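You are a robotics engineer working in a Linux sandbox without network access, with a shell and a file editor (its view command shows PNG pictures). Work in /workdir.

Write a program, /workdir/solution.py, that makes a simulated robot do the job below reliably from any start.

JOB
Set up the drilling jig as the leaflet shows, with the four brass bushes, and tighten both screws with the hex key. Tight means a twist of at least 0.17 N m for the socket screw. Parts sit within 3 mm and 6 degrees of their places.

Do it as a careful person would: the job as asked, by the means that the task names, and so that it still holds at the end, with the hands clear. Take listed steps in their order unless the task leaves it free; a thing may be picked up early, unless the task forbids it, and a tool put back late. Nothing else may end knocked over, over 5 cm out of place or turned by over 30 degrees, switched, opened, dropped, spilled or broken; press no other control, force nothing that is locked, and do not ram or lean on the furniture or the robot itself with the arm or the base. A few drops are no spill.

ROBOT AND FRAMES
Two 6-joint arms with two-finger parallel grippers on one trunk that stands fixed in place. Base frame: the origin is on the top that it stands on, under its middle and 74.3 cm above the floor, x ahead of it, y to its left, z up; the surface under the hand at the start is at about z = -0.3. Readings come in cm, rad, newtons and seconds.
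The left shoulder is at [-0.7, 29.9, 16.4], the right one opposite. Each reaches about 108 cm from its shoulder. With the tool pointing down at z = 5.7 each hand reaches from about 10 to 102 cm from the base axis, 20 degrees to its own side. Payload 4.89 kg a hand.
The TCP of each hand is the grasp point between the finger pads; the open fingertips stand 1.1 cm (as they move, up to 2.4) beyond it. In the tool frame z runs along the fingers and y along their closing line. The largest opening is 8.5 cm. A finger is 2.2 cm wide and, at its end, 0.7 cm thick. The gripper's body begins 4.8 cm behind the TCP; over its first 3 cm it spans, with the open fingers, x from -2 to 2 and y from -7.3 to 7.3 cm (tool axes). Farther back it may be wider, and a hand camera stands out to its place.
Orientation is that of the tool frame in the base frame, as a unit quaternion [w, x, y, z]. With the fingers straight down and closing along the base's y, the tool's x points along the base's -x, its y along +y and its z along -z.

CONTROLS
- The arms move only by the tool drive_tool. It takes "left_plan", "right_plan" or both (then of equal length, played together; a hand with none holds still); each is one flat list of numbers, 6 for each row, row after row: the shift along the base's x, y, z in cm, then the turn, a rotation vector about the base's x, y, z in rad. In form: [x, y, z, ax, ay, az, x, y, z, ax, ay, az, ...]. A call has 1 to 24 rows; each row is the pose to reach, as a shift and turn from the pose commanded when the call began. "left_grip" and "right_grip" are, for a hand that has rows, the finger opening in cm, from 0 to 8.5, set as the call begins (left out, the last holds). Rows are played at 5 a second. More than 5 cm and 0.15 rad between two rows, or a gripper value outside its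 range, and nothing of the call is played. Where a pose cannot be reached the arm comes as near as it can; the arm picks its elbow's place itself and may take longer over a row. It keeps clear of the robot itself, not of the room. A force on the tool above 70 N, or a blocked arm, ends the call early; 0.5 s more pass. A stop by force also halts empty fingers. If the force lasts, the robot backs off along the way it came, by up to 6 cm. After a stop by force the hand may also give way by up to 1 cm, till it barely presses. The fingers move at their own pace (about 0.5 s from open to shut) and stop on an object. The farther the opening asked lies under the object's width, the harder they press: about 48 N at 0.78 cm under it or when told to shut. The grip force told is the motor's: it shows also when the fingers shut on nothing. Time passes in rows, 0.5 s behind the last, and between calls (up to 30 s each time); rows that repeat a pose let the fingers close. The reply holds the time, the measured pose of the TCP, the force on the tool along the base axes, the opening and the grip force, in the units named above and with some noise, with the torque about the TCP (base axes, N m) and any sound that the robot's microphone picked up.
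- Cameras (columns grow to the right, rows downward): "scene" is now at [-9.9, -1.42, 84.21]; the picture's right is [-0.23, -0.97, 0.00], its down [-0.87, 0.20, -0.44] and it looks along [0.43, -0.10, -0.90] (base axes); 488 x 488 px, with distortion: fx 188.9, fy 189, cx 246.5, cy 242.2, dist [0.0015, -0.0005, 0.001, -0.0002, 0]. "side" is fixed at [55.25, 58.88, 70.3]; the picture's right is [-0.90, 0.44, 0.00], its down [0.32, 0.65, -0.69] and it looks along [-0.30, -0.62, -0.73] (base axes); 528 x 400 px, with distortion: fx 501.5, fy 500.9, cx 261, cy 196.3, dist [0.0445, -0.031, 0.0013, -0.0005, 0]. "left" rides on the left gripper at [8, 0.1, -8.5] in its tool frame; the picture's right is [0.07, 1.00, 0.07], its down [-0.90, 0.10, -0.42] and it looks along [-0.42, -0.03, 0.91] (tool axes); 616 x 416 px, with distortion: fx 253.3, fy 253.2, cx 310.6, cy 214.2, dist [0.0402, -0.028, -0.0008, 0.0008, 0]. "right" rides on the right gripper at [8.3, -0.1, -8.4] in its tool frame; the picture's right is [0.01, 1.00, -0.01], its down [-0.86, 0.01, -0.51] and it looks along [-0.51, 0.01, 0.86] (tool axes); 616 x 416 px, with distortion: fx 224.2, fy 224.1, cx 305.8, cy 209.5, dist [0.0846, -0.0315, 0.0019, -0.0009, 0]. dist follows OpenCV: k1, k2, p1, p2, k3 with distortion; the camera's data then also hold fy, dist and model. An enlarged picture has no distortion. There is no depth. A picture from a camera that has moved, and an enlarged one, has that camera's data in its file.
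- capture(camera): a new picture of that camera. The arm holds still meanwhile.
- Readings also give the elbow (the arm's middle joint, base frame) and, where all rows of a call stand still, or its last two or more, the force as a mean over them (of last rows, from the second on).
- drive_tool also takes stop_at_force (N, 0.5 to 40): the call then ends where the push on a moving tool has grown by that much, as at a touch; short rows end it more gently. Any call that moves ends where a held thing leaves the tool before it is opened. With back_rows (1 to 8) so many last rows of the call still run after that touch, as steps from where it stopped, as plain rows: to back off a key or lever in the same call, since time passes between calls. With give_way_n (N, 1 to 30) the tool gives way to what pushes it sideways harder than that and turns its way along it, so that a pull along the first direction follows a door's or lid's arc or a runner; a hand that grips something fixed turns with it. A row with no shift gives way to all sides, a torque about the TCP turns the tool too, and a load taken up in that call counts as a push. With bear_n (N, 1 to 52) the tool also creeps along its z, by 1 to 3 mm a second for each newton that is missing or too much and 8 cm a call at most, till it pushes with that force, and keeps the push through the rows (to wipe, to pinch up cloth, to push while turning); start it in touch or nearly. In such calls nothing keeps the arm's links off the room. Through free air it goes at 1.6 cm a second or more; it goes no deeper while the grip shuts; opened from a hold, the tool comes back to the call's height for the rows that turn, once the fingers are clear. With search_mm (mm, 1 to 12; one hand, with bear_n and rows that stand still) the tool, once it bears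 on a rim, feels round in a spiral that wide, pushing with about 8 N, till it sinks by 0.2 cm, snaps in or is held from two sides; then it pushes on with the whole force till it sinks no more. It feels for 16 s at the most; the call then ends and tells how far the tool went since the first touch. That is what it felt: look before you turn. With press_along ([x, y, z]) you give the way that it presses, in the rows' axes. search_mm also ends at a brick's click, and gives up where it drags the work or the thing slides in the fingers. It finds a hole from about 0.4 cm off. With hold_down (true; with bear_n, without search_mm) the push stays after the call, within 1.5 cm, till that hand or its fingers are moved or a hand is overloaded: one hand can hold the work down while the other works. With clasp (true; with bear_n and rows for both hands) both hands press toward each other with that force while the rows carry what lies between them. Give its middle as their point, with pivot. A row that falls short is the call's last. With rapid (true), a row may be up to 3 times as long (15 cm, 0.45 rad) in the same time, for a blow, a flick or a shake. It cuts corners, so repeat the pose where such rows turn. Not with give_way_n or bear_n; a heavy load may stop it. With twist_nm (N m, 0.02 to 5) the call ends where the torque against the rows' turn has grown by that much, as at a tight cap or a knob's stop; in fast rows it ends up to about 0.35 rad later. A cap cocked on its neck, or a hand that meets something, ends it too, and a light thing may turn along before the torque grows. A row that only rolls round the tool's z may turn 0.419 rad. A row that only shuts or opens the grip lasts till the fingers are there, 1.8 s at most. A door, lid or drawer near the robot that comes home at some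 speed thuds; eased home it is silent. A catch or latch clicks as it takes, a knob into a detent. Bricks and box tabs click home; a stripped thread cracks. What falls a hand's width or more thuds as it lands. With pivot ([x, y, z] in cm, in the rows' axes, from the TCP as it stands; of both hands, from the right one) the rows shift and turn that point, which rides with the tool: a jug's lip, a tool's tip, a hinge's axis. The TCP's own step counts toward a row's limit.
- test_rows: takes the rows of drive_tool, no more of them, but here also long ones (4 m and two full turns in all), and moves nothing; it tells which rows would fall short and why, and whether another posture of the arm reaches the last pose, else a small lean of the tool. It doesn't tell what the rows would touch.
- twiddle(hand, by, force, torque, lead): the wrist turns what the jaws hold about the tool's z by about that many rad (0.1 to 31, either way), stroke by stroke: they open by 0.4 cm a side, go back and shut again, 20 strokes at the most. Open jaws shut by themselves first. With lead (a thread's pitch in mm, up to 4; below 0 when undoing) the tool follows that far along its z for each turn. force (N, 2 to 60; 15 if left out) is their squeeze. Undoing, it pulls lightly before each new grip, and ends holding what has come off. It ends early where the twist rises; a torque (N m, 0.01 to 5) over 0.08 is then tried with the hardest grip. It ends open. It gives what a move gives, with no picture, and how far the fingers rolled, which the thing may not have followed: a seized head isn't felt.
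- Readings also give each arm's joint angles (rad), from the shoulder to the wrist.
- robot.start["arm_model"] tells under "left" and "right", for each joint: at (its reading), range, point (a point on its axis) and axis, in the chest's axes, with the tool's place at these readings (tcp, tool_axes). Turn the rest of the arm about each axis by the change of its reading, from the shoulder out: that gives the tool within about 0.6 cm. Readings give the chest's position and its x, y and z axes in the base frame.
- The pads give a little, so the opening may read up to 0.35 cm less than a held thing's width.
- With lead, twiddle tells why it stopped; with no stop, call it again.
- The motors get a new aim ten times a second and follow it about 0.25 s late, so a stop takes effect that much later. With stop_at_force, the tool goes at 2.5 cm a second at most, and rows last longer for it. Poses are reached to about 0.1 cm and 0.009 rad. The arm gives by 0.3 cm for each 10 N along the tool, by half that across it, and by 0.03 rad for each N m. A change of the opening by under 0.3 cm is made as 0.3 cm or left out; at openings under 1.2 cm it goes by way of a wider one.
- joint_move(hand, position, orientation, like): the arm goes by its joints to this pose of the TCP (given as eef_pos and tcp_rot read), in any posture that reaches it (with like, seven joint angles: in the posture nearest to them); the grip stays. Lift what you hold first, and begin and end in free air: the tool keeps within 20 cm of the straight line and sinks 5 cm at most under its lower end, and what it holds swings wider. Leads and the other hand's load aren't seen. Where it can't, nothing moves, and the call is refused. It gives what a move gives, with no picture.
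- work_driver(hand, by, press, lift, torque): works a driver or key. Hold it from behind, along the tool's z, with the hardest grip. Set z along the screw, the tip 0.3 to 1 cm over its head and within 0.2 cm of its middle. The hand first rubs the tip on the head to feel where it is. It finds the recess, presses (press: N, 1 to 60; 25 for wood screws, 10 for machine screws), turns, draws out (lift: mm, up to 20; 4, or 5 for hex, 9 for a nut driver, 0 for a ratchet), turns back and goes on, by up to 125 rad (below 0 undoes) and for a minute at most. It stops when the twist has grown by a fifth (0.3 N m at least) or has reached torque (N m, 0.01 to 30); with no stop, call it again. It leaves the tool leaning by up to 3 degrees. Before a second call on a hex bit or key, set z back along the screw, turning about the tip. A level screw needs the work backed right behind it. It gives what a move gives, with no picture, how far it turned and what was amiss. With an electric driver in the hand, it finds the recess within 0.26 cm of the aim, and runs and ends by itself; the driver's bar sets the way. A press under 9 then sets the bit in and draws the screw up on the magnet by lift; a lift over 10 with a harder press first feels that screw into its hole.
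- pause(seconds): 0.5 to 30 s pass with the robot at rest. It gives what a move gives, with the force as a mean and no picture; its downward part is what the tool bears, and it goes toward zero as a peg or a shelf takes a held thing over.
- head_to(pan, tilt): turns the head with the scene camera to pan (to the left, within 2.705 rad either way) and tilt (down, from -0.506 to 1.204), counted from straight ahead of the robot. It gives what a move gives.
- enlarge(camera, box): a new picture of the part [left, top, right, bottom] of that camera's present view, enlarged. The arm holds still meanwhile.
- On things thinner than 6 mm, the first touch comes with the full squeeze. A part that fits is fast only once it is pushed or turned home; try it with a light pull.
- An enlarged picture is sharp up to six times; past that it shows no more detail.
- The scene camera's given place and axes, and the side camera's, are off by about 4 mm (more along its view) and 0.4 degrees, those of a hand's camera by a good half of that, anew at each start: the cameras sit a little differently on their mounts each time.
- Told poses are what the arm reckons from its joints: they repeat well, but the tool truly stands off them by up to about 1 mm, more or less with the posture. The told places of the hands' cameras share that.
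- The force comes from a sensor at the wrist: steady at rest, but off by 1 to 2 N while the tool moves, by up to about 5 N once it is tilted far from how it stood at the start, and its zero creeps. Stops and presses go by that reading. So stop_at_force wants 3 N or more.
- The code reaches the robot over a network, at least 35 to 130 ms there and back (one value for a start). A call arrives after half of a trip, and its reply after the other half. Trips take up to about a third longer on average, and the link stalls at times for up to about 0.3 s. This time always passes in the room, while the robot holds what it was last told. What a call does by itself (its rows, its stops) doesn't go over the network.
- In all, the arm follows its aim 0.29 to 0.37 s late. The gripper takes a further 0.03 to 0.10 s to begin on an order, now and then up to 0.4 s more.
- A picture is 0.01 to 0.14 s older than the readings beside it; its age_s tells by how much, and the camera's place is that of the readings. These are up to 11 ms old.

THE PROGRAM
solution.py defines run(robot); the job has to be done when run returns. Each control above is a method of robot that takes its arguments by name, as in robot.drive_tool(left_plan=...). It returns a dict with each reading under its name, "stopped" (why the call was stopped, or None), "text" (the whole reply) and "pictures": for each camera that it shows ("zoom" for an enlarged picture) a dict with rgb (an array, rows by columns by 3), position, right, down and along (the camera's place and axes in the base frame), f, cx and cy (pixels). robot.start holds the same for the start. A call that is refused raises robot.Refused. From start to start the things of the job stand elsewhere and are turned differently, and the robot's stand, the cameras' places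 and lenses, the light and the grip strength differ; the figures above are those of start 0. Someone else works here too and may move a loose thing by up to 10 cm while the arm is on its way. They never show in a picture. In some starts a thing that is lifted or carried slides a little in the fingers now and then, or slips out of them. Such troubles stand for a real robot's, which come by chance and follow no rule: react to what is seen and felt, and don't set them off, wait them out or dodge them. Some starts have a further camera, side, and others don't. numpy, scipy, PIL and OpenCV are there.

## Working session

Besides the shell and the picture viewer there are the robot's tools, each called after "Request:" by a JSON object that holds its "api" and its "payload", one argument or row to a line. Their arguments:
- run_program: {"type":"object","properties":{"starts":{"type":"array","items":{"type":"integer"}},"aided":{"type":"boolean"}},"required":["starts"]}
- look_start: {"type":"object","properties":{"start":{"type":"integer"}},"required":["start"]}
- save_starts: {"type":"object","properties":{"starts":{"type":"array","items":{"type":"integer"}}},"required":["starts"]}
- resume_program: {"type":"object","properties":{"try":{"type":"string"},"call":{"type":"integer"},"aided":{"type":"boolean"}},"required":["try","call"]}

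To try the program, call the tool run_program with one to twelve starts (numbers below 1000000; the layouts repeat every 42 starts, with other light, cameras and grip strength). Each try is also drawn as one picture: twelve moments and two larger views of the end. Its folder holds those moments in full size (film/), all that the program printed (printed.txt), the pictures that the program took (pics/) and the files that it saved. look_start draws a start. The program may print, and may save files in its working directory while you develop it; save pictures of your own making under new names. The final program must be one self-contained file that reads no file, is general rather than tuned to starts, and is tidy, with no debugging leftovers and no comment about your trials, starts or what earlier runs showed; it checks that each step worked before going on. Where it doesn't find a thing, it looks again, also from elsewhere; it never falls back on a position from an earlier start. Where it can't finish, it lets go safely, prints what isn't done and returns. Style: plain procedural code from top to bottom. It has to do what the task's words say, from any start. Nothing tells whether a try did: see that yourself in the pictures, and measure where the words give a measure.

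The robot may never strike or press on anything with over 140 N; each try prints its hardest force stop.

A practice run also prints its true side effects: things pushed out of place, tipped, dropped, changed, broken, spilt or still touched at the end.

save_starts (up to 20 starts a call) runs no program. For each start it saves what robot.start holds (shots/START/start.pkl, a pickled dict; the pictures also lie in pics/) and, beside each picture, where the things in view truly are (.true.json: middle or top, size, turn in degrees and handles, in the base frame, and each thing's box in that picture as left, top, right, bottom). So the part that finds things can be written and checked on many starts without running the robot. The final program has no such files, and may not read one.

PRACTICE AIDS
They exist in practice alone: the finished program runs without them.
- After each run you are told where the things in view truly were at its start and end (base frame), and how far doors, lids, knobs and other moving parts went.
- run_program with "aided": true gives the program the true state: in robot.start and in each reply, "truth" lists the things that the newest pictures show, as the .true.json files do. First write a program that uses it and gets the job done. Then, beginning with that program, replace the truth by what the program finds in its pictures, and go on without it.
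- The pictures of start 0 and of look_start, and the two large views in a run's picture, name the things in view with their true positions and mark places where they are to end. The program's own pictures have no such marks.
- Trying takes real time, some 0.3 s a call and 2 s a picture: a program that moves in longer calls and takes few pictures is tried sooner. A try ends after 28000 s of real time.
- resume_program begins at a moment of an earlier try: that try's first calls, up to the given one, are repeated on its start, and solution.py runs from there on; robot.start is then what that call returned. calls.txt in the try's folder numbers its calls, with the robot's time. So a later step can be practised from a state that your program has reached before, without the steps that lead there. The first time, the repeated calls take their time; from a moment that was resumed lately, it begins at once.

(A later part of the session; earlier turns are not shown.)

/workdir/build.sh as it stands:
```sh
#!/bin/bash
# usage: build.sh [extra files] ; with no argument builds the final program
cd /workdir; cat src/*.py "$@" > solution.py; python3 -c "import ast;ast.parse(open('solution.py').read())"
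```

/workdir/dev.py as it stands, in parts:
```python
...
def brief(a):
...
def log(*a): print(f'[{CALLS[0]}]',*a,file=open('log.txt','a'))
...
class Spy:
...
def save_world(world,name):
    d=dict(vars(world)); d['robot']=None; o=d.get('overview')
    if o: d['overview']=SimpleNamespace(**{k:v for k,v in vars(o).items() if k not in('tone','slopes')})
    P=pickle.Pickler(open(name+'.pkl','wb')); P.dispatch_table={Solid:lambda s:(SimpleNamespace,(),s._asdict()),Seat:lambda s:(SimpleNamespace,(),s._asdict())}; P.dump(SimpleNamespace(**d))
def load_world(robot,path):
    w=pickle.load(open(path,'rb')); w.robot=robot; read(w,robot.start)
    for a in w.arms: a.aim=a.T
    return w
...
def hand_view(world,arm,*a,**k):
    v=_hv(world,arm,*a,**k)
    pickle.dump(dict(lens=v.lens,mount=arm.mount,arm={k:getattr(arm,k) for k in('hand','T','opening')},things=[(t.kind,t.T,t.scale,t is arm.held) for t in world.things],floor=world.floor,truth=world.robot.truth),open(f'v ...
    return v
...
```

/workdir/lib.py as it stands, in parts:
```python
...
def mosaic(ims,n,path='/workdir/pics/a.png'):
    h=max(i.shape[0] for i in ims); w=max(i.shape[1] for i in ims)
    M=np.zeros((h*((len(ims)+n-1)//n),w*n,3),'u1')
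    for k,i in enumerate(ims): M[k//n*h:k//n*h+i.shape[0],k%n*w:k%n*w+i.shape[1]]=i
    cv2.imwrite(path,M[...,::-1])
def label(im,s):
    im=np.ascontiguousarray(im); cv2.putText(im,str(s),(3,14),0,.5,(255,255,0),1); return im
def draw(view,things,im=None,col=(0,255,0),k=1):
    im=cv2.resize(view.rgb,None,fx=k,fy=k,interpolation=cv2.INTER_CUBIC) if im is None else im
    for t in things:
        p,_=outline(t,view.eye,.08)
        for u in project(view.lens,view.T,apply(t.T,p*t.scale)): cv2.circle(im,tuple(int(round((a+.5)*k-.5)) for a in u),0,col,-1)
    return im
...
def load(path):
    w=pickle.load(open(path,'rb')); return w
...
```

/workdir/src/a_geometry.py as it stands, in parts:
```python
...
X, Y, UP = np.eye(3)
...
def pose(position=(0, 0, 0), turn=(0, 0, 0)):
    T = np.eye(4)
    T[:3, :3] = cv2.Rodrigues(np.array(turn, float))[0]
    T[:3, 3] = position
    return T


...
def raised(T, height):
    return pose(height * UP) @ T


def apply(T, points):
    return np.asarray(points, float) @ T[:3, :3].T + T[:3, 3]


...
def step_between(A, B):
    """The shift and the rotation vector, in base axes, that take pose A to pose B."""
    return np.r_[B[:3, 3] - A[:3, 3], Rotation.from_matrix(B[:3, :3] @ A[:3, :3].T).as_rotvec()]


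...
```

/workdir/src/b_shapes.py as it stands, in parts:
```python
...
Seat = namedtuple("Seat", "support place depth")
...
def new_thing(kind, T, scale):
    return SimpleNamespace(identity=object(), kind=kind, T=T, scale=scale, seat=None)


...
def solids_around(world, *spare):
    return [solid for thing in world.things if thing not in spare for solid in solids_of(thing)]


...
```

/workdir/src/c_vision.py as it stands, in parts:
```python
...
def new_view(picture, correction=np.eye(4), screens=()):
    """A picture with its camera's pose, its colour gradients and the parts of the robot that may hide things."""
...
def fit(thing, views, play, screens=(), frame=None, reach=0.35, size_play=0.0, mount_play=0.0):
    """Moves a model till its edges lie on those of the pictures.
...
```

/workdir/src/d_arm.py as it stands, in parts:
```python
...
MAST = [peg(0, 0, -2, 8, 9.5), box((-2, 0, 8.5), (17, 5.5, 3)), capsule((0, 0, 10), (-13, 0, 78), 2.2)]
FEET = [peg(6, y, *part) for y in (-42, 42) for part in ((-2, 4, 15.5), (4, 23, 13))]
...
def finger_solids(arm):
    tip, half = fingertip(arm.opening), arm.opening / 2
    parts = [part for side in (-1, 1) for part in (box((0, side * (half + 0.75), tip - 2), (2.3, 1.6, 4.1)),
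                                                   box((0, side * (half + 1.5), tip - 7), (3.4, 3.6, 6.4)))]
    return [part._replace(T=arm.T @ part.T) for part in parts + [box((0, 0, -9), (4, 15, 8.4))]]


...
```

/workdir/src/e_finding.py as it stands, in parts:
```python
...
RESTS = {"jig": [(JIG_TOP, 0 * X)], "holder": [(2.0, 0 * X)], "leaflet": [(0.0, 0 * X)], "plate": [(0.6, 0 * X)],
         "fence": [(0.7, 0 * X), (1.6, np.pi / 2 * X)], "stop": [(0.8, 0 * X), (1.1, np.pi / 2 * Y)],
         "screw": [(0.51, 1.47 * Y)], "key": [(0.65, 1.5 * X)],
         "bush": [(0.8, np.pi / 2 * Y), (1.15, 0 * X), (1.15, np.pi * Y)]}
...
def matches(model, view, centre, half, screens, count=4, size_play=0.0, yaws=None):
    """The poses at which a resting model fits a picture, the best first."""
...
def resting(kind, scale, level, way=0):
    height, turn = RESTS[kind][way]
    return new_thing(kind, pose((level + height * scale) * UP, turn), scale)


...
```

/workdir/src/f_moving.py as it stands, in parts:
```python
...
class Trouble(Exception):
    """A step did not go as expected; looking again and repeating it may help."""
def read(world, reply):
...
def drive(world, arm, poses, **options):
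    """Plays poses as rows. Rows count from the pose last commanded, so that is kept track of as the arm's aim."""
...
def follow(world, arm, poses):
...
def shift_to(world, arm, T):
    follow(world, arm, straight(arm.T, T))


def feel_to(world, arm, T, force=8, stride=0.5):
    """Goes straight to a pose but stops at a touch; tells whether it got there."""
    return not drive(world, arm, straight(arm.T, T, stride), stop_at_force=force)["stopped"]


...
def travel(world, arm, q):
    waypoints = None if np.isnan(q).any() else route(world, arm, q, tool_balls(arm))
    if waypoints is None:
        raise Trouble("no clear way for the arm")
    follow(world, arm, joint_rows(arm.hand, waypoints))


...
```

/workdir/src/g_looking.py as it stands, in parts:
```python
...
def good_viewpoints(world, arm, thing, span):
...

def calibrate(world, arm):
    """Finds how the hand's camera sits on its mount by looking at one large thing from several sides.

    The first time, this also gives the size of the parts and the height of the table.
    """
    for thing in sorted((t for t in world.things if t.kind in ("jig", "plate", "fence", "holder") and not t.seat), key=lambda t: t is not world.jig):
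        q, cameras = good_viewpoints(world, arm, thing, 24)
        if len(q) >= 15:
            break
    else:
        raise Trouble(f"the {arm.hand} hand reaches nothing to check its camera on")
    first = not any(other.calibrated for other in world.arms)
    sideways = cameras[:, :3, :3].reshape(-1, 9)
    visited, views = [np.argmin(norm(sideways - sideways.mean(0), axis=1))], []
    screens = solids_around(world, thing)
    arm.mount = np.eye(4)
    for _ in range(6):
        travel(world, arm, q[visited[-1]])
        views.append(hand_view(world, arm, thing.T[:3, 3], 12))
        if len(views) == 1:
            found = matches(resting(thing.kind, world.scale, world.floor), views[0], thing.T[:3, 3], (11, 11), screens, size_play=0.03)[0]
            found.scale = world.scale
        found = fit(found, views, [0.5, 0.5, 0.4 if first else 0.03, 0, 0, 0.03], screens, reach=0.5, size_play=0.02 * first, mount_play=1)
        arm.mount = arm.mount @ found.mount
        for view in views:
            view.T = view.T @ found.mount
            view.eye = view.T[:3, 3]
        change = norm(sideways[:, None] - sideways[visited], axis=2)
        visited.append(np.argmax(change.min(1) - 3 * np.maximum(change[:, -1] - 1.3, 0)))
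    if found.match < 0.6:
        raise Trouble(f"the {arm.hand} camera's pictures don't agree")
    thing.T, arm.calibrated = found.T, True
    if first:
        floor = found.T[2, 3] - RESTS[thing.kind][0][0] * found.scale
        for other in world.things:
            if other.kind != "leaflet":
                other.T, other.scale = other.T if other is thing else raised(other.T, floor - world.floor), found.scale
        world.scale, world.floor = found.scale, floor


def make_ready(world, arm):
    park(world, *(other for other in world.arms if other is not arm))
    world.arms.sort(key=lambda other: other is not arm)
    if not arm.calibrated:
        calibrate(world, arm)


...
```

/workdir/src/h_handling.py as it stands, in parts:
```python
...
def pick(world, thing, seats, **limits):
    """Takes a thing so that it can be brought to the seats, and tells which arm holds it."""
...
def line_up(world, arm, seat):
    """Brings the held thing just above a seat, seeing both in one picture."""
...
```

```bash
cd /workdir && cut -c1-230 runs/018_start0/log.txt | grep -v "choose_grasp"
```

```text
[130] halfway_seat  <screw [ 24.96 -51.64   0.3 ] yaw 142.1 tilt 84.2 m0.75 s1.00> [seat(plate,[33.6  -7.93  4.6 ])] inf -> seat(table,[16.   13.12  0.3 ])
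[134] find  holder  [ 27.2  -33.96   1.7 ] [12 12] [<holder [ 27.2  -33.96   1.7 ] yaw -91.0 tilt 0.0 m0.78 s1.00>] -> [<holder [ 27.24 -33.65   1.76] yaw -90.8 tilt 0.0 m0.91 s0.57> <holder [ 21.3  -33.58   1.79] yaw 89.0 tilt 0.
[134] find  screw  [ 24.96 -51.64   0.3 ] [12 12] [<screw [ 24.96 -51.64   0.3 ] yaw 142.1 tilt 84.2 m0.75 s1.00>] -> [<screw [ 24.32 -51.45   0.3 ] yaw 140.4 tilt 84.2 m0.75 s1.00>]
[139] find  screw  [ 24.32 -51.5    0.3 ] [12 12] [<screw [ 24.32 -51.5    0.3 ] yaw 137.8 tilt 84.2 m0.75 s1.00>] -> [<screw [ 24.34 -51.45   0.3 ] yaw 139.1 tilt 84.2 m0.79 s1.00>]
[146] measure_grip  right -> <screw [ 24.44 -51.44   4.24] yaw 136.6 tilt 84.2 m0.66 s0.84>
[146] pick  <screw [ 24.44 -51.44   4.24] yaw 136.6 tilt 84.2 m0.75 s1.00> [seat(table,[16.   13.12  0.3 ])] -> right
[151]   * drive_tool {'stop_at_force': 5} t 240.7 stopped in row 18 (right hand): touch {} [16.01, 14.12, 2.71] F [0.0, -0.1, 0.1] M [0.12, 0.01, 0.07] 1.23
[154] release  right -> <screw [16.02 13.09  0.34] yaw 91.2 tilt 84.1 m0.75 s1.00>
[154] lay_down  right seat(table,[16.   13.12  0.3 ]) -> None
[160] find  screw  [16.02 13.09  0.34] [12 12] [<screw [16.02 13.09  0.34] yaw 91.2 tilt 84.1 m0.75 s1.00>] -> [<screw [16.06 13.09  0.3 ] yaw 90.2 tilt 84.2 m0.74 s1.00>]
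[167] measure_grip  right -> <screw [15.94 13.07  4.33] yaw 91.6 tilt 84.8 m0.59 s0.85>
[167] pick  <screw [15.94 13.07  4.33] yaw 91.6 tilt 84.8 m0.75 s1.00> [seat(plate,[33.6  -7.93  4.6 ])] -> right
[172] measure_grip  right  -> <screw [33.56 -7.86  7.8 ] yaw 131.7 tilt 5.9 m0.55 s0.86>
[172]    off [ 0.27 -0.26 -3.26 -4.39 -3.84 -0.  ] <plate [ 32.49 -10.25   3.53] yaw -93.4 tilt 0.0 m0.89 s0.57>
[175] measure_grip  right  -> <screw [33.87 -8.09  6.69] yaw 131.8 tilt 0.4 m0.64 s0.86>
[175]    off [-0.06 -0.04 -2.12 -0.29  0.32 -0.  ] <plate [ 32.48 -10.27   3.56] yaw -93.3 tilt 0.0 m0.92 s0.55>
[177] line_up  right seat(plate,[33.81 -8.14  4.57]) -> None
[178]   * drive_tool {'stop_at_force': 6} t 274.9 stopped in row 4 (right hand): touch {} [34.98, -9.46, 8.99] F [-1.0, 0.4, 1.8] M [-0.09, -0.15, 0.02] 1.28
[178]    gap 1.683413957562439
[179]   * drive_tool {'bear_n': 12, 'search_mm': 3, 'press_along': [0, 0, -1]} t 281.6 stopped in row 5 (right hand): it sank and bears again, or is held from two sides {'left_mean force': [-6.21, -0.85, -1.58], 'right_mean force'
[179]    gap 0.4481303071251199
[180]   * drive_tool {'stop_at_force': 10} t 282.9 stopped in row 4 (right hand): touch {} [34.83, -9.29, 7.71] F [-1.6, 0.2, 1.7] M [0.03, -0.02, 0.02] 1.23
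[180]    gap 0.449940282665799
[180] lower  right seat(plate,[33.81 -8.14  4.57]) -> False
[184] measure_grip  right  -> <screw [33.74 -8.18  7.82] yaw 132.2 tilt 0.4 m0.50 s0.84>
[184]    off [ 0.03  0.04 -3.27 -0.   -0.42 -0.  ] <plate [ 32.44 -10.27   3.54] yaw -93.2 tilt 0.0 m0.91 s0.55>
[187] measure_grip  right  -> <screw [33.87 -8.17  6.62] yaw 132.2 tilt 3.5 m0.57 s0.84>
[187]    off [-0.08  0.05 -2.06  2.55  2.36 -0.  ] <plate [ 32.47 -10.26   3.55] yaw -93.1 tilt 0.0 m0.90 s0.54>
[190] measure_grip  right  -> <screw [33.86 -8.05  6.71] yaw 132.1 tilt 0.3 m0.63 s0.84>
[190]    off [-0.07 -0.07 -2.15  0.11  0.24 -0.  ] <plate [ 32.48 -10.26   3.56] yaw -93.1 tilt 0.0 m0.91 s0.54>
[193] measure_grip  right  -> <screw [33.75 -8.07  6.71] yaw 132.1 tilt 0.3 m0.63 s0.82>
[193]    off [ 0.04 -0.02 -2.14  0.18  0.23 -0.  ] <plate [ 32.46 -10.24   3.57] yaw -93.1 tilt 0.0 m0.90 s0.54>
[195] line_up  right seat(plate,[33.78 -8.1   4.58]) -> None
[196]   * drive_tool {'stop_at_force': 6} t 294.6 stopped in row 10 (right hand): touch {} [35.07, -9.41, 7.69] F [-1.5, 0.3, 0.3] M [0.02, -0.14, -0.04] 1.23
[196]    gap 0.4857713289002623
[197]   * drive_tool {'bear_n': 12, 'search_mm': 3, 'press_along': [0, 0, -1]} t 299.4 stopped in row 5 (right hand): it sank and bears again, or is held from two sides {'left_mean force': [-6.17, -0.79, -1.54], 'right_mean force'
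[197]    gap -0.5852686131143168
[198]    gap -0.38851523962038215
[198] lower  right seat(plate,[33.78 -8.1   4.58]) -> True
[201] release  right -> <screw [33.73 -7.86  4.19] yaw 132.3 tilt 0.8 m0.75 s1.00>
[202]    confirm <screw [33.82 -8.04  4.63] yaw 132.3 tilt 0.0 m0.09 s0.66> [0.04 0.06 0.05 0.   0.   0.  ]
[202] confirm  right <screw [33.78 -8.1   4.58] yaw 132.3 tilt 0.0 m0.75 s1.00> seat(plate,[33.78 -8.1   4.58]) -> None
[202] install  screw seat(plate,[33.78 -8.1   4.58]) -> <screw [33.78 -8.1   4.58] yaw 132.3 tilt 0.0 m0.75 s1.00>
[206] find  screw  [ 10.42 -21.74   0.3 ] [12 12] [<screw [ 10.42 -21.74   0.3 ] yaw 104.7 tilt 84.2 m0.56 s1.00>] -> [<screw [ 10.44 -21.56   0.3 ] yaw -65.3 tilt 84.2 m0.54 s1.00>]
[231] calibrate  left TROUBLE the left camera's pictures don't agree
[231] pick  <screw [ 10.44 -21.53   0.3 ] yaw -65.2 tilt 84.2 m0.56 s1.00> [seat(plate,[ 33.55 -12.52   4.58])] TROUBLE the left camera's pictures don't agree
[231] halfway_seat  <screw [ 10.44 -21.53   0.3 ] yaw -65.2 tilt 84.2 m0.56 s1.00> [seat(plate,[ 33.55 -12.52   4.58])] 8.85 -> seat(table,[49.   16.12  0.3 ])
[249] calibrate  left -> None
[253] find  screw  [ 10.44 -21.53   0.3 ] [12 12] [<screw [ 10.44 -21.53   0.3 ] yaw -65.2 tilt 84.2 m0.56 s1.00>] -> [<screw [ 10.53 -21.67   0.3 ] yaw 121.6 tilt 84.2 m0.51 s1.00>]
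[260] measure_grip  left -> <screw [ 10.47 -21.51   4.46] yaw -63.6 tilt 86.2 m0.71 s0.82>
[260] pick  <screw [ 10.47 -21.51   4.46] yaw -63.6 tilt 86.2 m0.56 s1.00> [seat(table,[49.   16.12  0.3 ])] -> left
[263]   * drive_tool {'stop_at_force': 5} t 387.1 stopped in row 18 (left hand): touch {} [50.18, 17.22, 2.49] F [0.1, -0.9, 0.1] M [0.12, 0.02, 0.02] 1.23
[266] release  left -> <screw [48.99 16.12  0.47] yaw 45.5 tilt 84.4 m0.56 s1.00>
[266] lay_down  left seat(table,[49.   16.12  0.3 ]) -> None
[272] find  screw  [48.99 16.12  0.47] [12 12] [<screw [48.99 16.12  0.47] yaw 45.5 tilt 84.4 m0.56 s1.00>] -> [<screw [49.25 16.02  0.3 ] yaw 43.7 tilt 84.2 m0.83 s1.00>]
[279] measure_grip  left -> <screw [49.03 15.82  4.37] yaw 44.3 tilt 84.7 m0.74 s0.81>
[279] pick  <screw [49.03 15.82  4.37] yaw 44.3 tilt 84.7 m0.56 s1.00> [seat(plate,[ 33.55 -12.52   4.58])] -> left
[286] measure_grip  left  -> <screw [ 33.57 -12.48   7.75] yaw 116.8 tilt 0.2 m0.76 s0.81>
[286]    off [ 0.04  0.1  -3.17 -0.22  0.04  0.  ] <plate [ 32.53 -10.11   3.58] yaw -93.0 tilt 0.0 m0.91 s0.19>
[289] measure_grip  left  -> <screw [ 33.6  -12.37   6.62] yaw 116.8 tilt 0.2 m0.76 s0.81>
[289]    off [ 0.02 -0.05 -2.03  0.22 -0.07  0.  ] <plate [ 32.53 -10.16   3.59] yaw -93.0 tilt 0.0 m0.87 s0.23>
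[291] line_up  left seat(plate,[ 33.62 -12.43   4.59]) -> None
[292]    gap -0.42036664872260765
[292] lower  left seat(plate,[ 33.62 -12.43   4.59]) -> True
[295] release  left -> <screw [ 33.66 -12.45   4.17] yaw 116.8 tilt 0.2 m0.56 s1.00>
[296]    confirm <screw [ 33.65 -12.47   4.57] yaw 116.8 tilt 0.0 m0.26 s0.58> [ 0.03 -0.05 -0.02  0.    0.    0.  ]
[296] confirm  left <screw [ 33.62 -12.43   4.59] yaw 116.8 tilt 0.0 m0.56 s1.00> seat(plate,[ 33.62 -12.43   4.59]) -> None
[296] install  screw seat(plate,[ 33.62 -12.43   4.59]) -> <screw [ 33.62 -12.43   4.59] yaw 116.8 tilt 0.0 m0.56 s1.00>
```

View /workdir/runs/018_start0/film.png

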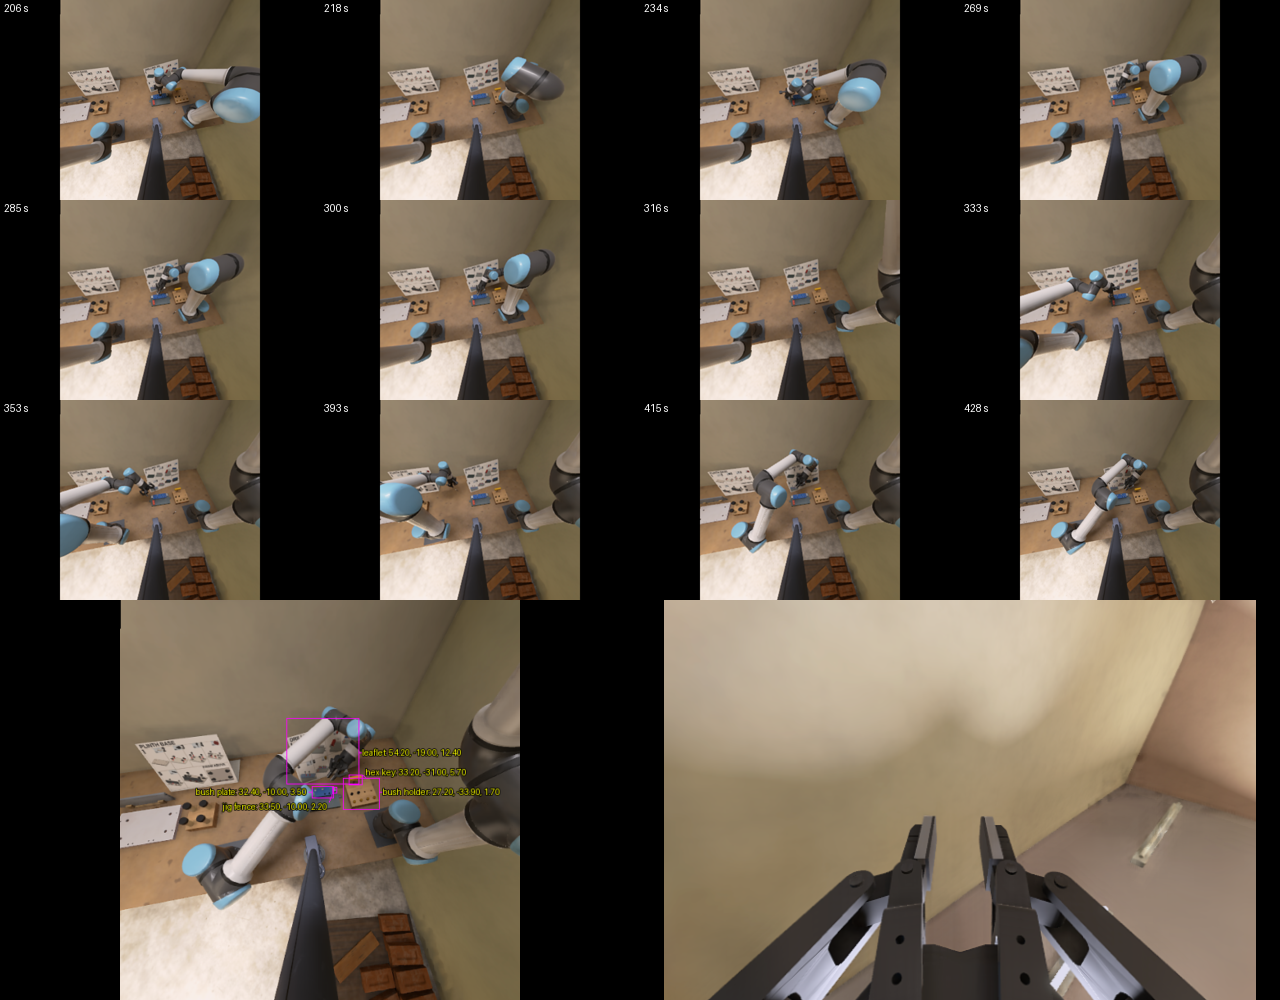

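```bash
cd /workdir && cat >> lib.py <<'EOF'
def hv(run,n):
    d=pickle.load(open(glob.glob(f'/workdir/runs/{run}*/v{n:03d}.pkl')[0],'rb')); arm=SimpleNamespace(**d['arm'])
    v=new_view(d['lens'],d['mount'],finger_solids(arm)+MAST+FEET); v.arm=arm; v.truth=d['truth']; v.floor=d['floor']; v.mount=d['mount']
    v.things=[new_thing(*t[:3]) for t in d['things']]; v.held=[a for a,t in zip(v.things,d['things']) if t[3]]
    return v
def show(run,ns,cols=3,model=True,k=1):
    ims=[]
    for n in ns:
        v=hv(run,n); im=draw(v,[t for t in v.things if t.kind!='leaflet'] if model else []); ims.append(label(cv2.resize(im,None,fx=k,fy=k,interpolation=cv2.INTER_AREA),n))
    mosaic(ims,cols)
EOF
python3 -c "
from lib import *
show('018_start0',[135,146,161,175,202,207,254,289,296],3,False,.75)"
```

```text
(no output)
```

View /workdir/pics/a.png

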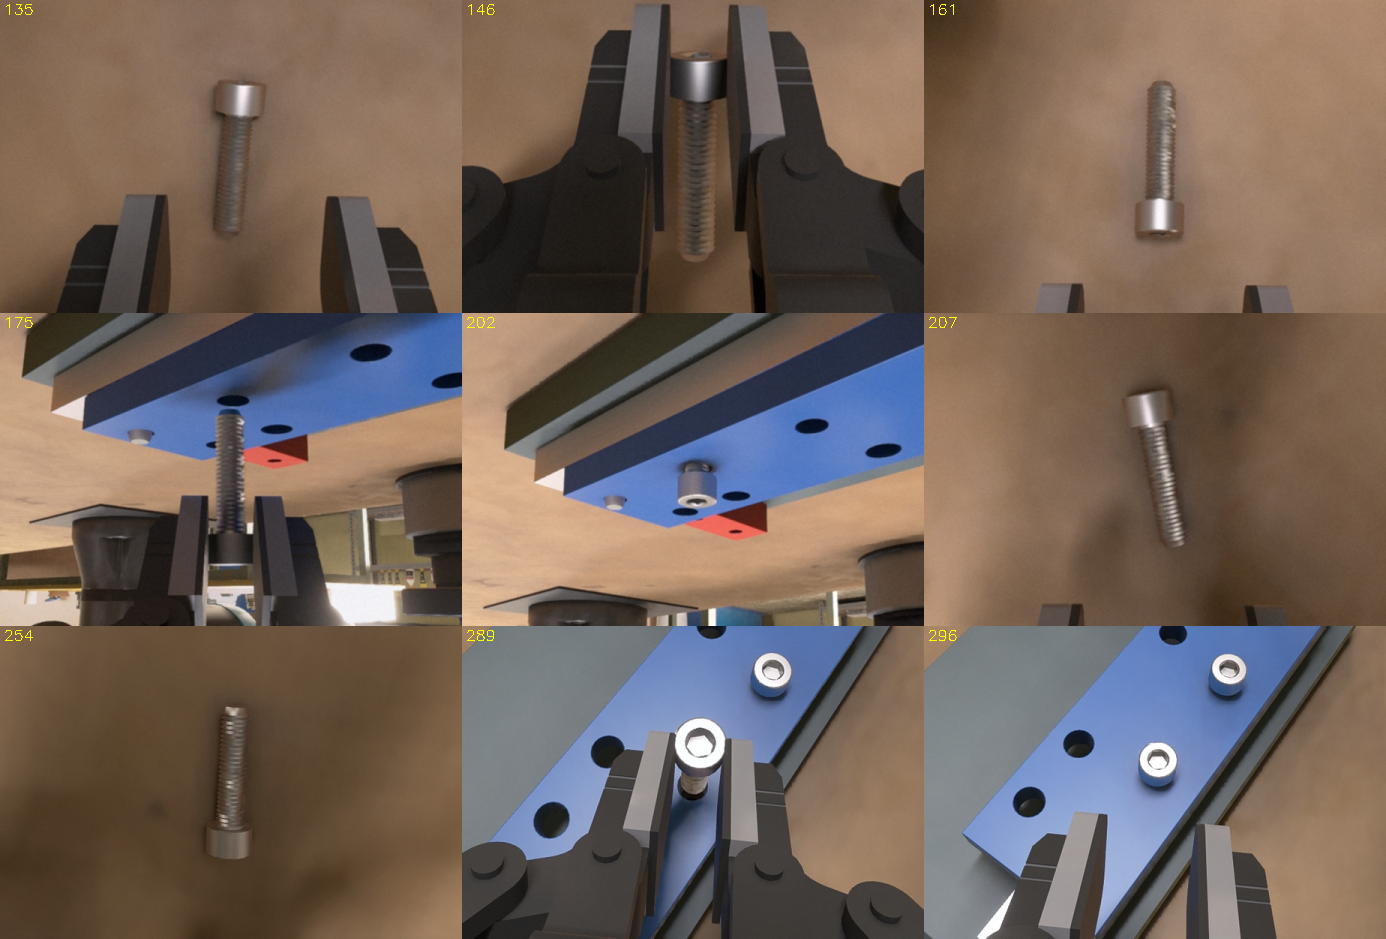

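```bash
cd /workdir && tail -2 runs/018_start0/calls.txt | cut -c1-200; python3 - <<'EOF'
p='src/g_looking.py'; s=open(p).read()
a=s.index('def calibrate'); b=s.index('def make_ready')
s=s[:a]+'''def calibrate(world, arm):
    """Finds how the hand's camera sits on its mount by looking at one large thing from near and far and all sides.

    The first time, this also gives the size of the parts and the height of the table.
    """
    large = [thing for thing in world.things if thing.kind in ("jig", "plate", "fence", "holder")]
    for thing in sorted(large, key=lambda thing: (not (thing.kind == "plate" and thing.seat), thing is not world.jig)):
        stations = [good_viewpoints(world, arm, thing, span) for span in (32, 16)]
        if min(len(q) for q, _ in stations) >= 8:
            break
    else:
        raise Trouble(f"the {arm.hand} hand reaches nothing to check its camera on")
    first = not any(other.calibrated for other in world.arms)
    screens, views = solids_around(world, thing), []
    arm.mount = np.eye(4)
    for q, cameras in stations * 4:
        change = norm(cameras[:, None, :3, :3] - [view.T[:3, :3] for view in views or [arm]], axis=(2, 3))
        travel(world, arm, q[np.argmax(change.min(1) - 3 * np.maximum(change[:, -1] - 1.3, 0))])
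        views.append(hand_view(world, arm, thing.T[:3, 3], 12))
        if len(views) == 1:
            model = resting(thing.kind, world.scale, thing.T[2, 3] - RESTS[thing.kind][0][0] * world.scale)
            found = matches(model, views[0], thing.T[:3, 3], (11, 11), screens, size_play=0.03)[0]
            found.scale = world.scale
        found = fit(found, views, [0.5, 0.5, 0.4 if first else 0.05, 0, 0, 0.03], screens, reach=0.5, size_play=0.02 * first, mount_play=1)
        arm.mount = arm.mount @ found.mount
        for view in views:
            view.T = view.T @ found.mount
            view.eye = view.T[:3, 3]
        log("   cal", brief(found), "%.4f" % found.scale, step_between(np.eye(4), arm.mount) * [1, 1, 1, 57, 57, 57])
    if found.match < 0.5:
        raise Trouble(f"the {arm.hand} camera's pictures don't agree")
    thing.T, arm.calibrated = found.T, True
    if first:
        floor = found.T[2, 3] - RESTS[thing.kind][0][0] * found.scale
        for other in world.things:
            if other.kind != "leaflet":
                other.T, other.scale = other.T if other is thing else raised(other.T, floor - world.floor), found.scale
        world.scale, world.floor = found.scale, floor


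'''+s[b:]
open(p,'w').write(s)
EOF
cat > exp/e10.py <<'EOF'
def run(robot):
    robot=Spy(robot); CALLS[0]=296; w=load_world(robot,'/workdir/runs/018_start0/w296.pkl')
    screws=[t for t in w.things if t.kind=='screw']
    for s in screws: s.T=raised(s.T,-.4)
    key=[t for t in w.things if t.kind=='key'][0]
    seats=[Seat(s,(0,0,2.1+5.6),0.3) for s in screws]
    arm=pick(w,key,seats,tilts=[0])
    for seat in seats:
        line_up(w,arm,seat)
        hand_view(w,arm); robot.enlarge(camera='side',box=[170,110,290,200])
        save_world(w,f'w{CALLS[0]}')
        for k in range(3):
            r=read(w,robot.work_driver(hand=arm.hand,by=40,press=10,lift=5,torque=0.3)); arm.aim=arm.T
            log(r['text']); hand_view(w,arm,seat.support.T[:3,3]+2*UP,3)
            if r['stopped']: break
        shift_to(w,arm,raised(arm.T,4)); hand_view(w,arm,seat.support.T[:3,3]+2*UP,3)
    save_world(w,f'w{CALLS[0]}')
EOF
./build.sh dev.py exp/e10.py
```

```text
295 428.3 s drive_tool
296 428.4 s enlarge
```

Request:
{"api": "resume_program", "payload": {
  "try": "018_start0",
  "call": 296,
  "aided": true
}}

```text
start 0: the program ran to its end; ended at 597 s after 50 calls; force stops 0; side effects: jig key is still touched; picture: runs/019_start0/film.png
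truly, at the start (base frame, cm): jig fence middle [24.1, 11.6, 0.4], turned -176.0 degrees; side stop middle [18.5, -8.2, 0.5], turned -136.0 degrees; bush plate middle [44.1, 23.1, 0.3], turned -39.0 degrees; brass bush middle [21.9, -27.9, 3.8], turned -165.0 degrees; brass bush middle [21.8, -31.8, 3.8], turned -159.0 degrees; brass bush middle [21.8, -35.8, 3.8], turned -128.0 degrees; brass bush middle [21.7, -39.8, 3.8], turned 151.0 degrees; socket screw middle [24.4, -51.4, 0.2], turned -113.0 degrees; socket screw middle [10.4, -21.5, 0.2], turned -173.0 degrees; leaflet middle [54.2, -19.0, 12.4], turned -81.0 degrees; hex key middle [33.2, -31.0, 5.7], turned -91.0 degrees; black bush middle [26.8, -31.9, 3.8], turned -91.0 degrees; bush holder middle [27.2, -33.9, 1.7], turned -91.0 degrees; black bush middle [26.8, -27.9, 3.8], turned -91.0 degrees
truly, at the end (base frame, cm): jig fence middle [33.5, -10.0, 2.2], turned -93.0 degrees; side stop middle [26.6, -1.7, 2.3], turned 87.0 degrees; bush plate middle [32.4, -10.0, 3.5], turned -93.0 degrees; brass bush middle [21.9, -27.9, 3.8], turned -165.0 degrees; brass bush middle [21.8, -31.8, 3.8], turned -159.0 degrees; brass bush middle [21.8, -35.8, 3.8], turned -128.0 degrees; brass bush middle [21.7, -39.8, 3.8], turned 151.0 degrees; socket screw middle [33.7, -7.8, 3.2], turned -72.0 degrees; socket screw middle [33.4, -12.2, 3.2], turned -89.0 degrees; hex key middle [33.8, -12.4, 14.8], turned -17.0 degrees; black bush middle [26.8, -27.9, 3.8], turned -91.0 degrees; leaflet middle [54.2, -19.0, 12.4], turned -81.0 degrees; black bush middle [26.8, -31.9, 3.8], turned -91.0 degrees; bush holder middle [27.2, -33.9, 1.7], turned -91.0 degrees
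```

```bash
cd /workdir && cut -c1-330 runs/019_start0/log.txt | grep -v "choose_grasp\|^right\|^chest\|^head\|elbow"
```

```text
[307] measure_grip  left -> <key [ 33.37 -31.08  13.37] yaw -91.0 tilt 0.3 m0.80 s0.61>
[307] pick  <key [ 33.37 -31.08  13.37] yaw -91.0 tilt 0.3> [seat(screw,[33.78 -8.1  11.02]) seat(screw,[ 33.62 -12.43  11.04])] -> left
[312] measure_grip  left  -> <key [33.77 -8.1  12.73] yaw 162.7 tilt 0.2 m0.73 s0.56>
[312]    off [-0.1   0.24 -1.7   0.14 -0.17 -0.  ] <screw [33.67 -7.86  3.28] yaw 132.3 tilt 0.0 m0.77 s0.47>
[315] measure_grip  left  -> <key [33.61 -7.87 11.71] yaw 162.7 tilt 0.2 m0.70 s0.57>
[315]    off [ 0.06 -0.01 -0.69  0.14 -0.18 -0.  ] <screw [33.67 -7.88  3.28] yaw 132.3 tilt 0.0 m0.80 s0.48>
[317] line_up  left seat(screw,[33.67 -7.88 11.02]) -> None
[320]   * work_driver {'hand': 'left', 'by': 40, 'press': 10, 'lift': 5, 'torque': 0.3} t 515.5 the bit has found no recess {'left_mean force': [-0.23, -0.35, 4.06], 'right_mean force': [1.89, -2.01, -0.52], 'turned': 0.0} [34.03, -8.28, 15.7] F [-0.1, -0.9, 0.9] M [0.15, -0.02, 0.02] 1.96
[320] t: 515.5
left_eef_pos: [34.03, -8.28, 15.7]
left_tcp_rot: [0.005, -0.253, 0.967, -0.01]
left_contact_force: [-0.1, -0.9, 0.9]
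left_mean force: [-0.23, -0.35, 4.06]
left_torque: [0.15, -0.02, 0.02]
left_opening: 1.96
left_gripper_force: 47.6
left_joint angles: [0.827, 0.251, 0.0, 1.792, 2.065, 1.571, 1.337]
turned: 0.0
stopped: the bit has found no recess
[331] measure_grip  left  -> <key [ 33.67 -12.37  12.8 ] yaw 162.0 tilt 0.4 m0.69 s0.56>
[331]    off [-0.09  0.11 -1.76  0.39 -0.05 -0.  ] <screw [ 33.58 -12.26   3.3 ] yaw 116.8 tilt 0.0 m0.48 s0.48>
[334] measure_grip  left  -> <key [ 33.56 -12.26  11.78] yaw 162.1 tilt 0.2 m0.69 s0.57>
[334]    off [-0.15  0.02 -0.74 -0.12  0.1  -0.  ] <screw [ 33.41 -12.24   3.3 ] yaw 116.8 tilt 0.0 m0.72 s0.47>
[337] measure_grip  left  -> <key [ 33.47 -12.22  11.76] yaw 162.2 tilt 0.2 m0.66 s0.57>
[337]    off [-0.05  0.01 -0.72 -0.14  0.07 -0.  ] <screw [ 33.42 -12.21   3.3 ] yaw 116.8 tilt 0.0 m0.69 s0.48>
[339] line_up  left seat(screw,[ 33.42 -12.21  11.04]) -> None
[342]   * work_driver {'hand': 'left', 'by': 40, 'press': 10, 'lift': 5, 'torque': 0.3} t 595.0 the bit has found no recess {'left_mean force': [0.09, -0.55, 2.87], 'right_mean force': [1.85, -2.03, -0.49], 'turned': 0.0} [33.7, -12.37, 15.67] F [0.6, -0.7, 0.6] M [0.1, 0.09, 0.0] 1.96
[342] t: 595.0
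left_eef_pos: [33.7, -12.37, 15.67]
left_tcp_rot: [0.007, 0.147, 0.989, -0.003]
left_contact_force: [0.6, -0.7, 0.6]
left_mean force: [0.09, -0.55, 2.87]
left_torque: [0.1, 0.09, 0.0]
left_opening: 1.96
left_gripper_force: 47.6
left_joint angles: [0.88, 0.33, 0.0, 1.686, 2.032, 1.576, 0.585]
turned: 0.0
stopped: the bit has found no recess
```

```bash
cd /workdir && ls runs/019_start0/pics | tr '\n' ' '; python3 -c "
from lib import *
ims=[]
for n,m in [(301,1),(315,1),(315,0),(321,0),(337,0),(343,0)]:
    v=hv('019_start0',n); ims.append(label(draw(v,[t for t in v.things if t.kind in('key','screw')] if m else []),n)); print(n,v.arm.T[:3,3],[(t['centre'],t['tilt'],t['yaw']) for t in v.truth if t['name']=='hex key'],[brief(t) for t in v.held])
mosaic([cv2.resize(i,None,fx=.8,fy=.8,interpolation=cv2.INTER_AREA) for i in ims],3)"
```

```text
335_zoom.json 335_zoom.png 339_left.json 339_left.png 340_zoom.json 340_zoom.png 347_zoom.json 347_zoom.png 352_zoom.json 352_zoom.png 355_zoom.json 355_zoom.png 358_left.json 358_left.png 359_zoom.json 359_zoom.png 362_zoom.json 362_zoom.png 365_zoom.json 365_zoom.png 372_zoom.json 372_zoom.png 375_zoom.json 375_zoom.png 378_zoom.json 378_zoom.png 381_left.json 381_left.png 382_zoom.json 382_zoom.png 385_zoom.json 385_zoom.png 388_zoom.json 388_zoom.png 301 [ 33.41 -30.6   18.08] [([33.2, -31.0, 5.7], 0, -91.0)] []
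315 [33.86 -7.88 16.59] [([33.7, -7.9, 11.7], 0, 163.0)] ['<key [33.61 -7.84 11.72] yaw 162.7 tilt 0.2>']
315 [33.86 -7.88 16.59] [([33.7, -7.9, 11.7], 0, 163.0)] ['<key [33.61 -7.84 11.72] yaw 162.7 tilt 0.2>']
321 [34.03 -8.28 15.7 ] [([34.2, -8.3, 10.8], 1, 30.0)] ['<key [34.3  -8.21 10.82] yaw 29.1 tilt 1.5>']
337 [ 33.72 -12.28  16.66] [([33.6, -12.3, 11.8], 0, 162.0)] ['<key [ 33.47 -12.23  11.77] yaw 162.1 tilt 0.2>']
343 [ 33.7  -12.37  15.67] [([33.8, -12.5, 10.8], 1, -17.0)] ['<key [ 34.03 -12.45  10.77] yaw -17.0 tilt 0.9>']
```

View /workdir/pics/a.png

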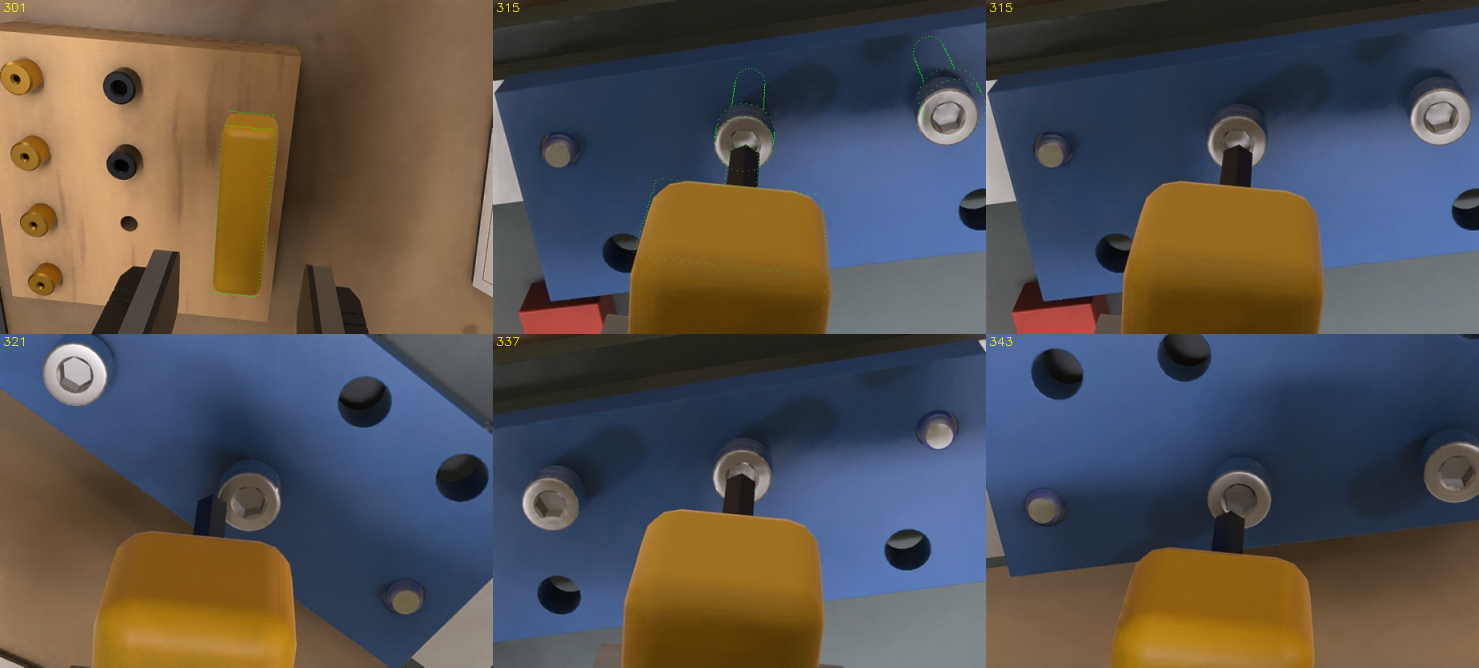

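```bash
cd /workdir && ls runs/019_start0/w*; sed -n 317,321p runs/019_start0/calls.txt; cat > exp/e11.py <<'EOF'
def run(robot):
    robot=Spy(robot); CALLS[0]=319; w=load_world(robot,'/workdir/runs/019_start0/w319.pkl')
    screw=[t for t in w.things if t.kind=='screw'][0]
    arm=w.arms[0]; key=arm.held
    def st(tag):
        hand_view(w,arm,screw.T[:3,3]+2*UP,2)
        log(tag,'tip',apply(key.T,-5.6*key.scale*UP),'q6 %.2f'%arm.q[5],[(t['centre'],t['yaw'],t['tilt']) for t in robot.truth if t['name'] in('socket screw','hex key')])
    def about(T,a,c): return pose(c,a*UP)@pose(-c)@T
    st('start')
    c=key.T[:3,3].copy()
    follow(w,arm,[about(arm.aim,a,c) for a in np.linspace(0,arm.q[5]+2.7,40)[1:]] if 0 else [arm.aim])
    feel_to(w,arm,raised(arm.aim,-1.5),4,.15); st('touch')
    for k in range(5):
        drive(w,arm,[about(arm.aim,-a,c) for a in np.arange(1,9)*.05],bear_n=6); st('turn')
EOF
./build.sh dev.py exp/e11.py
```

```text
runs/019_start0/w319.pkl
runs/019_start0/w341.pkl
runs/019_start0/w346.pkl
317 452.6 s drive_tool
318 452.6 s capture
319 452.8 s enlarge
320 515.5 s work_driver
321 515.6 s enlarge
```

Request:
{"api": "resume_program", "payload": {
  "try": "019_start0",
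  "call": 319,
  "aided": true
}}

```text
start 0: the program ran to its end; ended at 464 s after 15 calls; force stops 0; side effects: jig key is still touched; picture: runs/020_start0/film.png
truly, at the start (base frame, cm): jig fence middle [24.1, 11.6, 0.4], turned -176.0 degrees; side stop middle [18.5, -8.2, 0.5], turned -136.0 degrees; bush plate middle [44.1, 23.1, 0.3], turned -39.0 degrees; brass bush middle [21.9, -27.9, 3.8], turned -165.0 degrees; brass bush middle [21.8, -31.8, 3.8], turned -159.0 degrees; brass bush middle [21.8, -35.8, 3.8], turned -128.0 degrees; brass bush middle [21.7, -39.8, 3.8], turned 151.0 degrees; socket screw middle [24.4, -51.4, 0.2], turned -113.0 degrees; socket screw middle [10.4, -21.5, 0.2], turned -173.0 degrees; leaflet middle [54.2, -19.0, 12.4], turned -81.0 degrees; hex key middle [33.2, -31.0, 5.7], turned -91.0 degrees; black bush middle [26.8, -31.9, 3.8], turned -91.0 degrees; bush holder middle [27.2, -33.9, 1.7], turned -91.0 degrees; black bush middle [26.8, -27.9, 3.8], turned -91.0 degrees
truly, at the end (base frame, cm): jig fence middle [33.5, -10.0, 2.2], turned -93.0 degrees; side stop middle [26.6, -1.7, 2.3], turned 87.0 degrees; bush plate middle [32.4, -10.0, 3.5], turned -93.0 degrees; brass bush middle [21.9, -27.9, 3.8], turned -165.0 degrees; brass bush middle [21.8, -31.8, 3.8], turned -159.0 degrees; brass bush middle [21.8, -35.8, 3.8], turned -128.0 degrees; socket screw middle [33.7, -7.8, 3.2], turned -73.0 degrees; socket screw middle [33.4, -12.2, 3.2], turned -56.0 degrees; hex key middle [33.6, -8.0, 10.7], turned 137.0 degrees; black bush middle [26.8, -27.9, 3.8], turned -91.0 degrees; leaflet middle [54.2, -19.0, 12.4], turned -81.0 degrees; black bush middle [26.8, -31.9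, 3.8], turned -91.0 degrees; bush holder middle [27.2, -33.9, 1.7], turned -91.0 degrees
```

```bash
cd /workdir && cut -c1-330 runs/020_start0/log.txt; python3 -c "
from lib import *
show('020_start0',[320,323,325,327,329,333],3,False,.7)"
```

```text
[320] start tip [33.77 -7.86  5.91] q6 -2.61 [([33.7, -7.8, 3.2], -73.0, 0), ([33.4, -12.2, 3.2], -56.0, 0), ([33.9, -7.9, 11.5], 163.0, 0)]
[323]   * drive_tool {'stop_at_force': 4} t 456.6 stopped in row 9 (left hand): touch {} [33.93, -7.9, 15.7] F [0.1, -0.7, 1.0] M [0.15, 0.04, 0.01] 1.96
[324] touch tip [33.71 -7.85  5.19] q6 -2.61 [([33.7, -7.8, 3.2], -73.0, 0), ([33.4, -12.2, 3.2], -56.0, 0), ([33.8, -7.9, 10.8], 163.0, 0)]
[325]   * drive_tool {'bear_n': 6} t 459.1  {} [33.98, -7.94, 15.71] F [0.8, 0.2, 5.1] M [0.25, -0.08, 0.01] 1.96
[326] turn tip [33.8 -7.8  5.2] q6 -3.02 [([33.7, -7.8, 3.2], -73.0, 0), ([33.4, -12.2, 3.2], -56.0, 0), ([33.9, -7.9, 10.8], 140.0, 0)]
[327]   * drive_tool {'bear_n': 6} t 460.3  {'left hand out of reach, approached as far as the arm can': 'row 2 (row 2: joint 6 at its end (1 is at the shoulder); short by 0.0 cm and 0.035 rad)'} [33.9, -8.02, 15.71] F [0.7, 1.2, 7.8] M [0.26, -0.12, 0.0] 1.96
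[328] turn tip [33.78 -7.8   5.2 ] q6 -3.06 [([33.7, -7.8, 3.2], -73.0, 0), ([33.4, -12.2, 3.2], -56.0, 0), ([33.9, -7.9, 10.8], 137.0, 1)]
[329]   * drive_tool {'bear_n': 6} t 461.4  {'left hand out of reach, approached as far as the arm can': 'row 1 (row 1: joint 6 at its end (1 is at the shoulder); short by 0.0 cm and 0.052 rad)'} [33.83, -8.06, 15.69] F [1.8, 2.3, 7.9] M [0.38, -0.17, 0.0] 1.96
[330] turn tip [33.75 -7.81  5.18] q6 -3.05 [([33.7, -7.8, 3.2], -73.0, 0), ([33.4, -12.2, 3.2], -56.0, 0), ([33.8, -8.0, 10.8], 137.0, 1)]
[331]   * drive_tool {'bear_n': 6} t 462.5  {'left hand out of reach, approached as far as the arm can': 'row 1 (row 1: joint 6 at its end (1 is at the shoulder); short by 0.0 cm and 0.052 rad)'} [33.71, -8.13, 15.63] F [-0.4, 3.5, 5.2] M [0.58, 0.01, 0.0] 1.96
[332] turn tip [33.55 -7.8   5.13] q6 -3.06 [([33.7, -7.8, 3.2], -73.0, 0), ([33.4, -12.2, 3.2], -56.0, 0), ([33.6, -8.0, 10.7], 137.0, 1)]
[333]   * drive_tool {'bear_n': 6} t 463.6  {'left hand out of reach, approached as far as the arm can': 'row 1 (row 1: joint 6 at its end (1 is at the shoulder); short by 0.0 cm and 0.052 rad)'} [33.67, -8.15, 15.63] F [0.4, 4.2, 5.7] M [0.61, -0.13, 0.0] 1.96
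[334] turn tip [33.53 -7.81  5.13] q6 -3.06 [([33.7, -7.8, 3.2], -73.0, 0), ([33.4, -12.2, 3.2], -56.0, 0), ([33.6, -8.0, 10.7], 137.0, 1)]Traceback (most recent call last):
  File "<string>", line 3, in <module>
    show('020_start0',[320,323,325,327,329,333],3,False,.7)
    ~~~~^^^^^^^^^^^^^^^^^^^^^^^^^^^^^^^^^^^^^^^^^^^^^^^^^^^
  File "/workdir/lib.py", line 44, in show
    v=hv(run,n); im=draw(v,[t for t in v.things if t.kind!='leaflet'] if model else []); ims.append(label(cv2.resize(im,None,fx=k,fy=k,interpolation=cv2.INTER_AREA),n))
  File "/workdir/lib.py", line 37, in hv
    d=pickle.load(open(glob.glob(f'/workdir/runs/{run}*/v{n:03d}.pkl')[0],'rb')); arm=SimpleNamespace(**d['arm'])
                       ~~~~~~~~~~~~~~~~~~~~~~~~~~~~~~~~~~~~~~~~~~~~~~~^^^
IndexError: list index out of range
```

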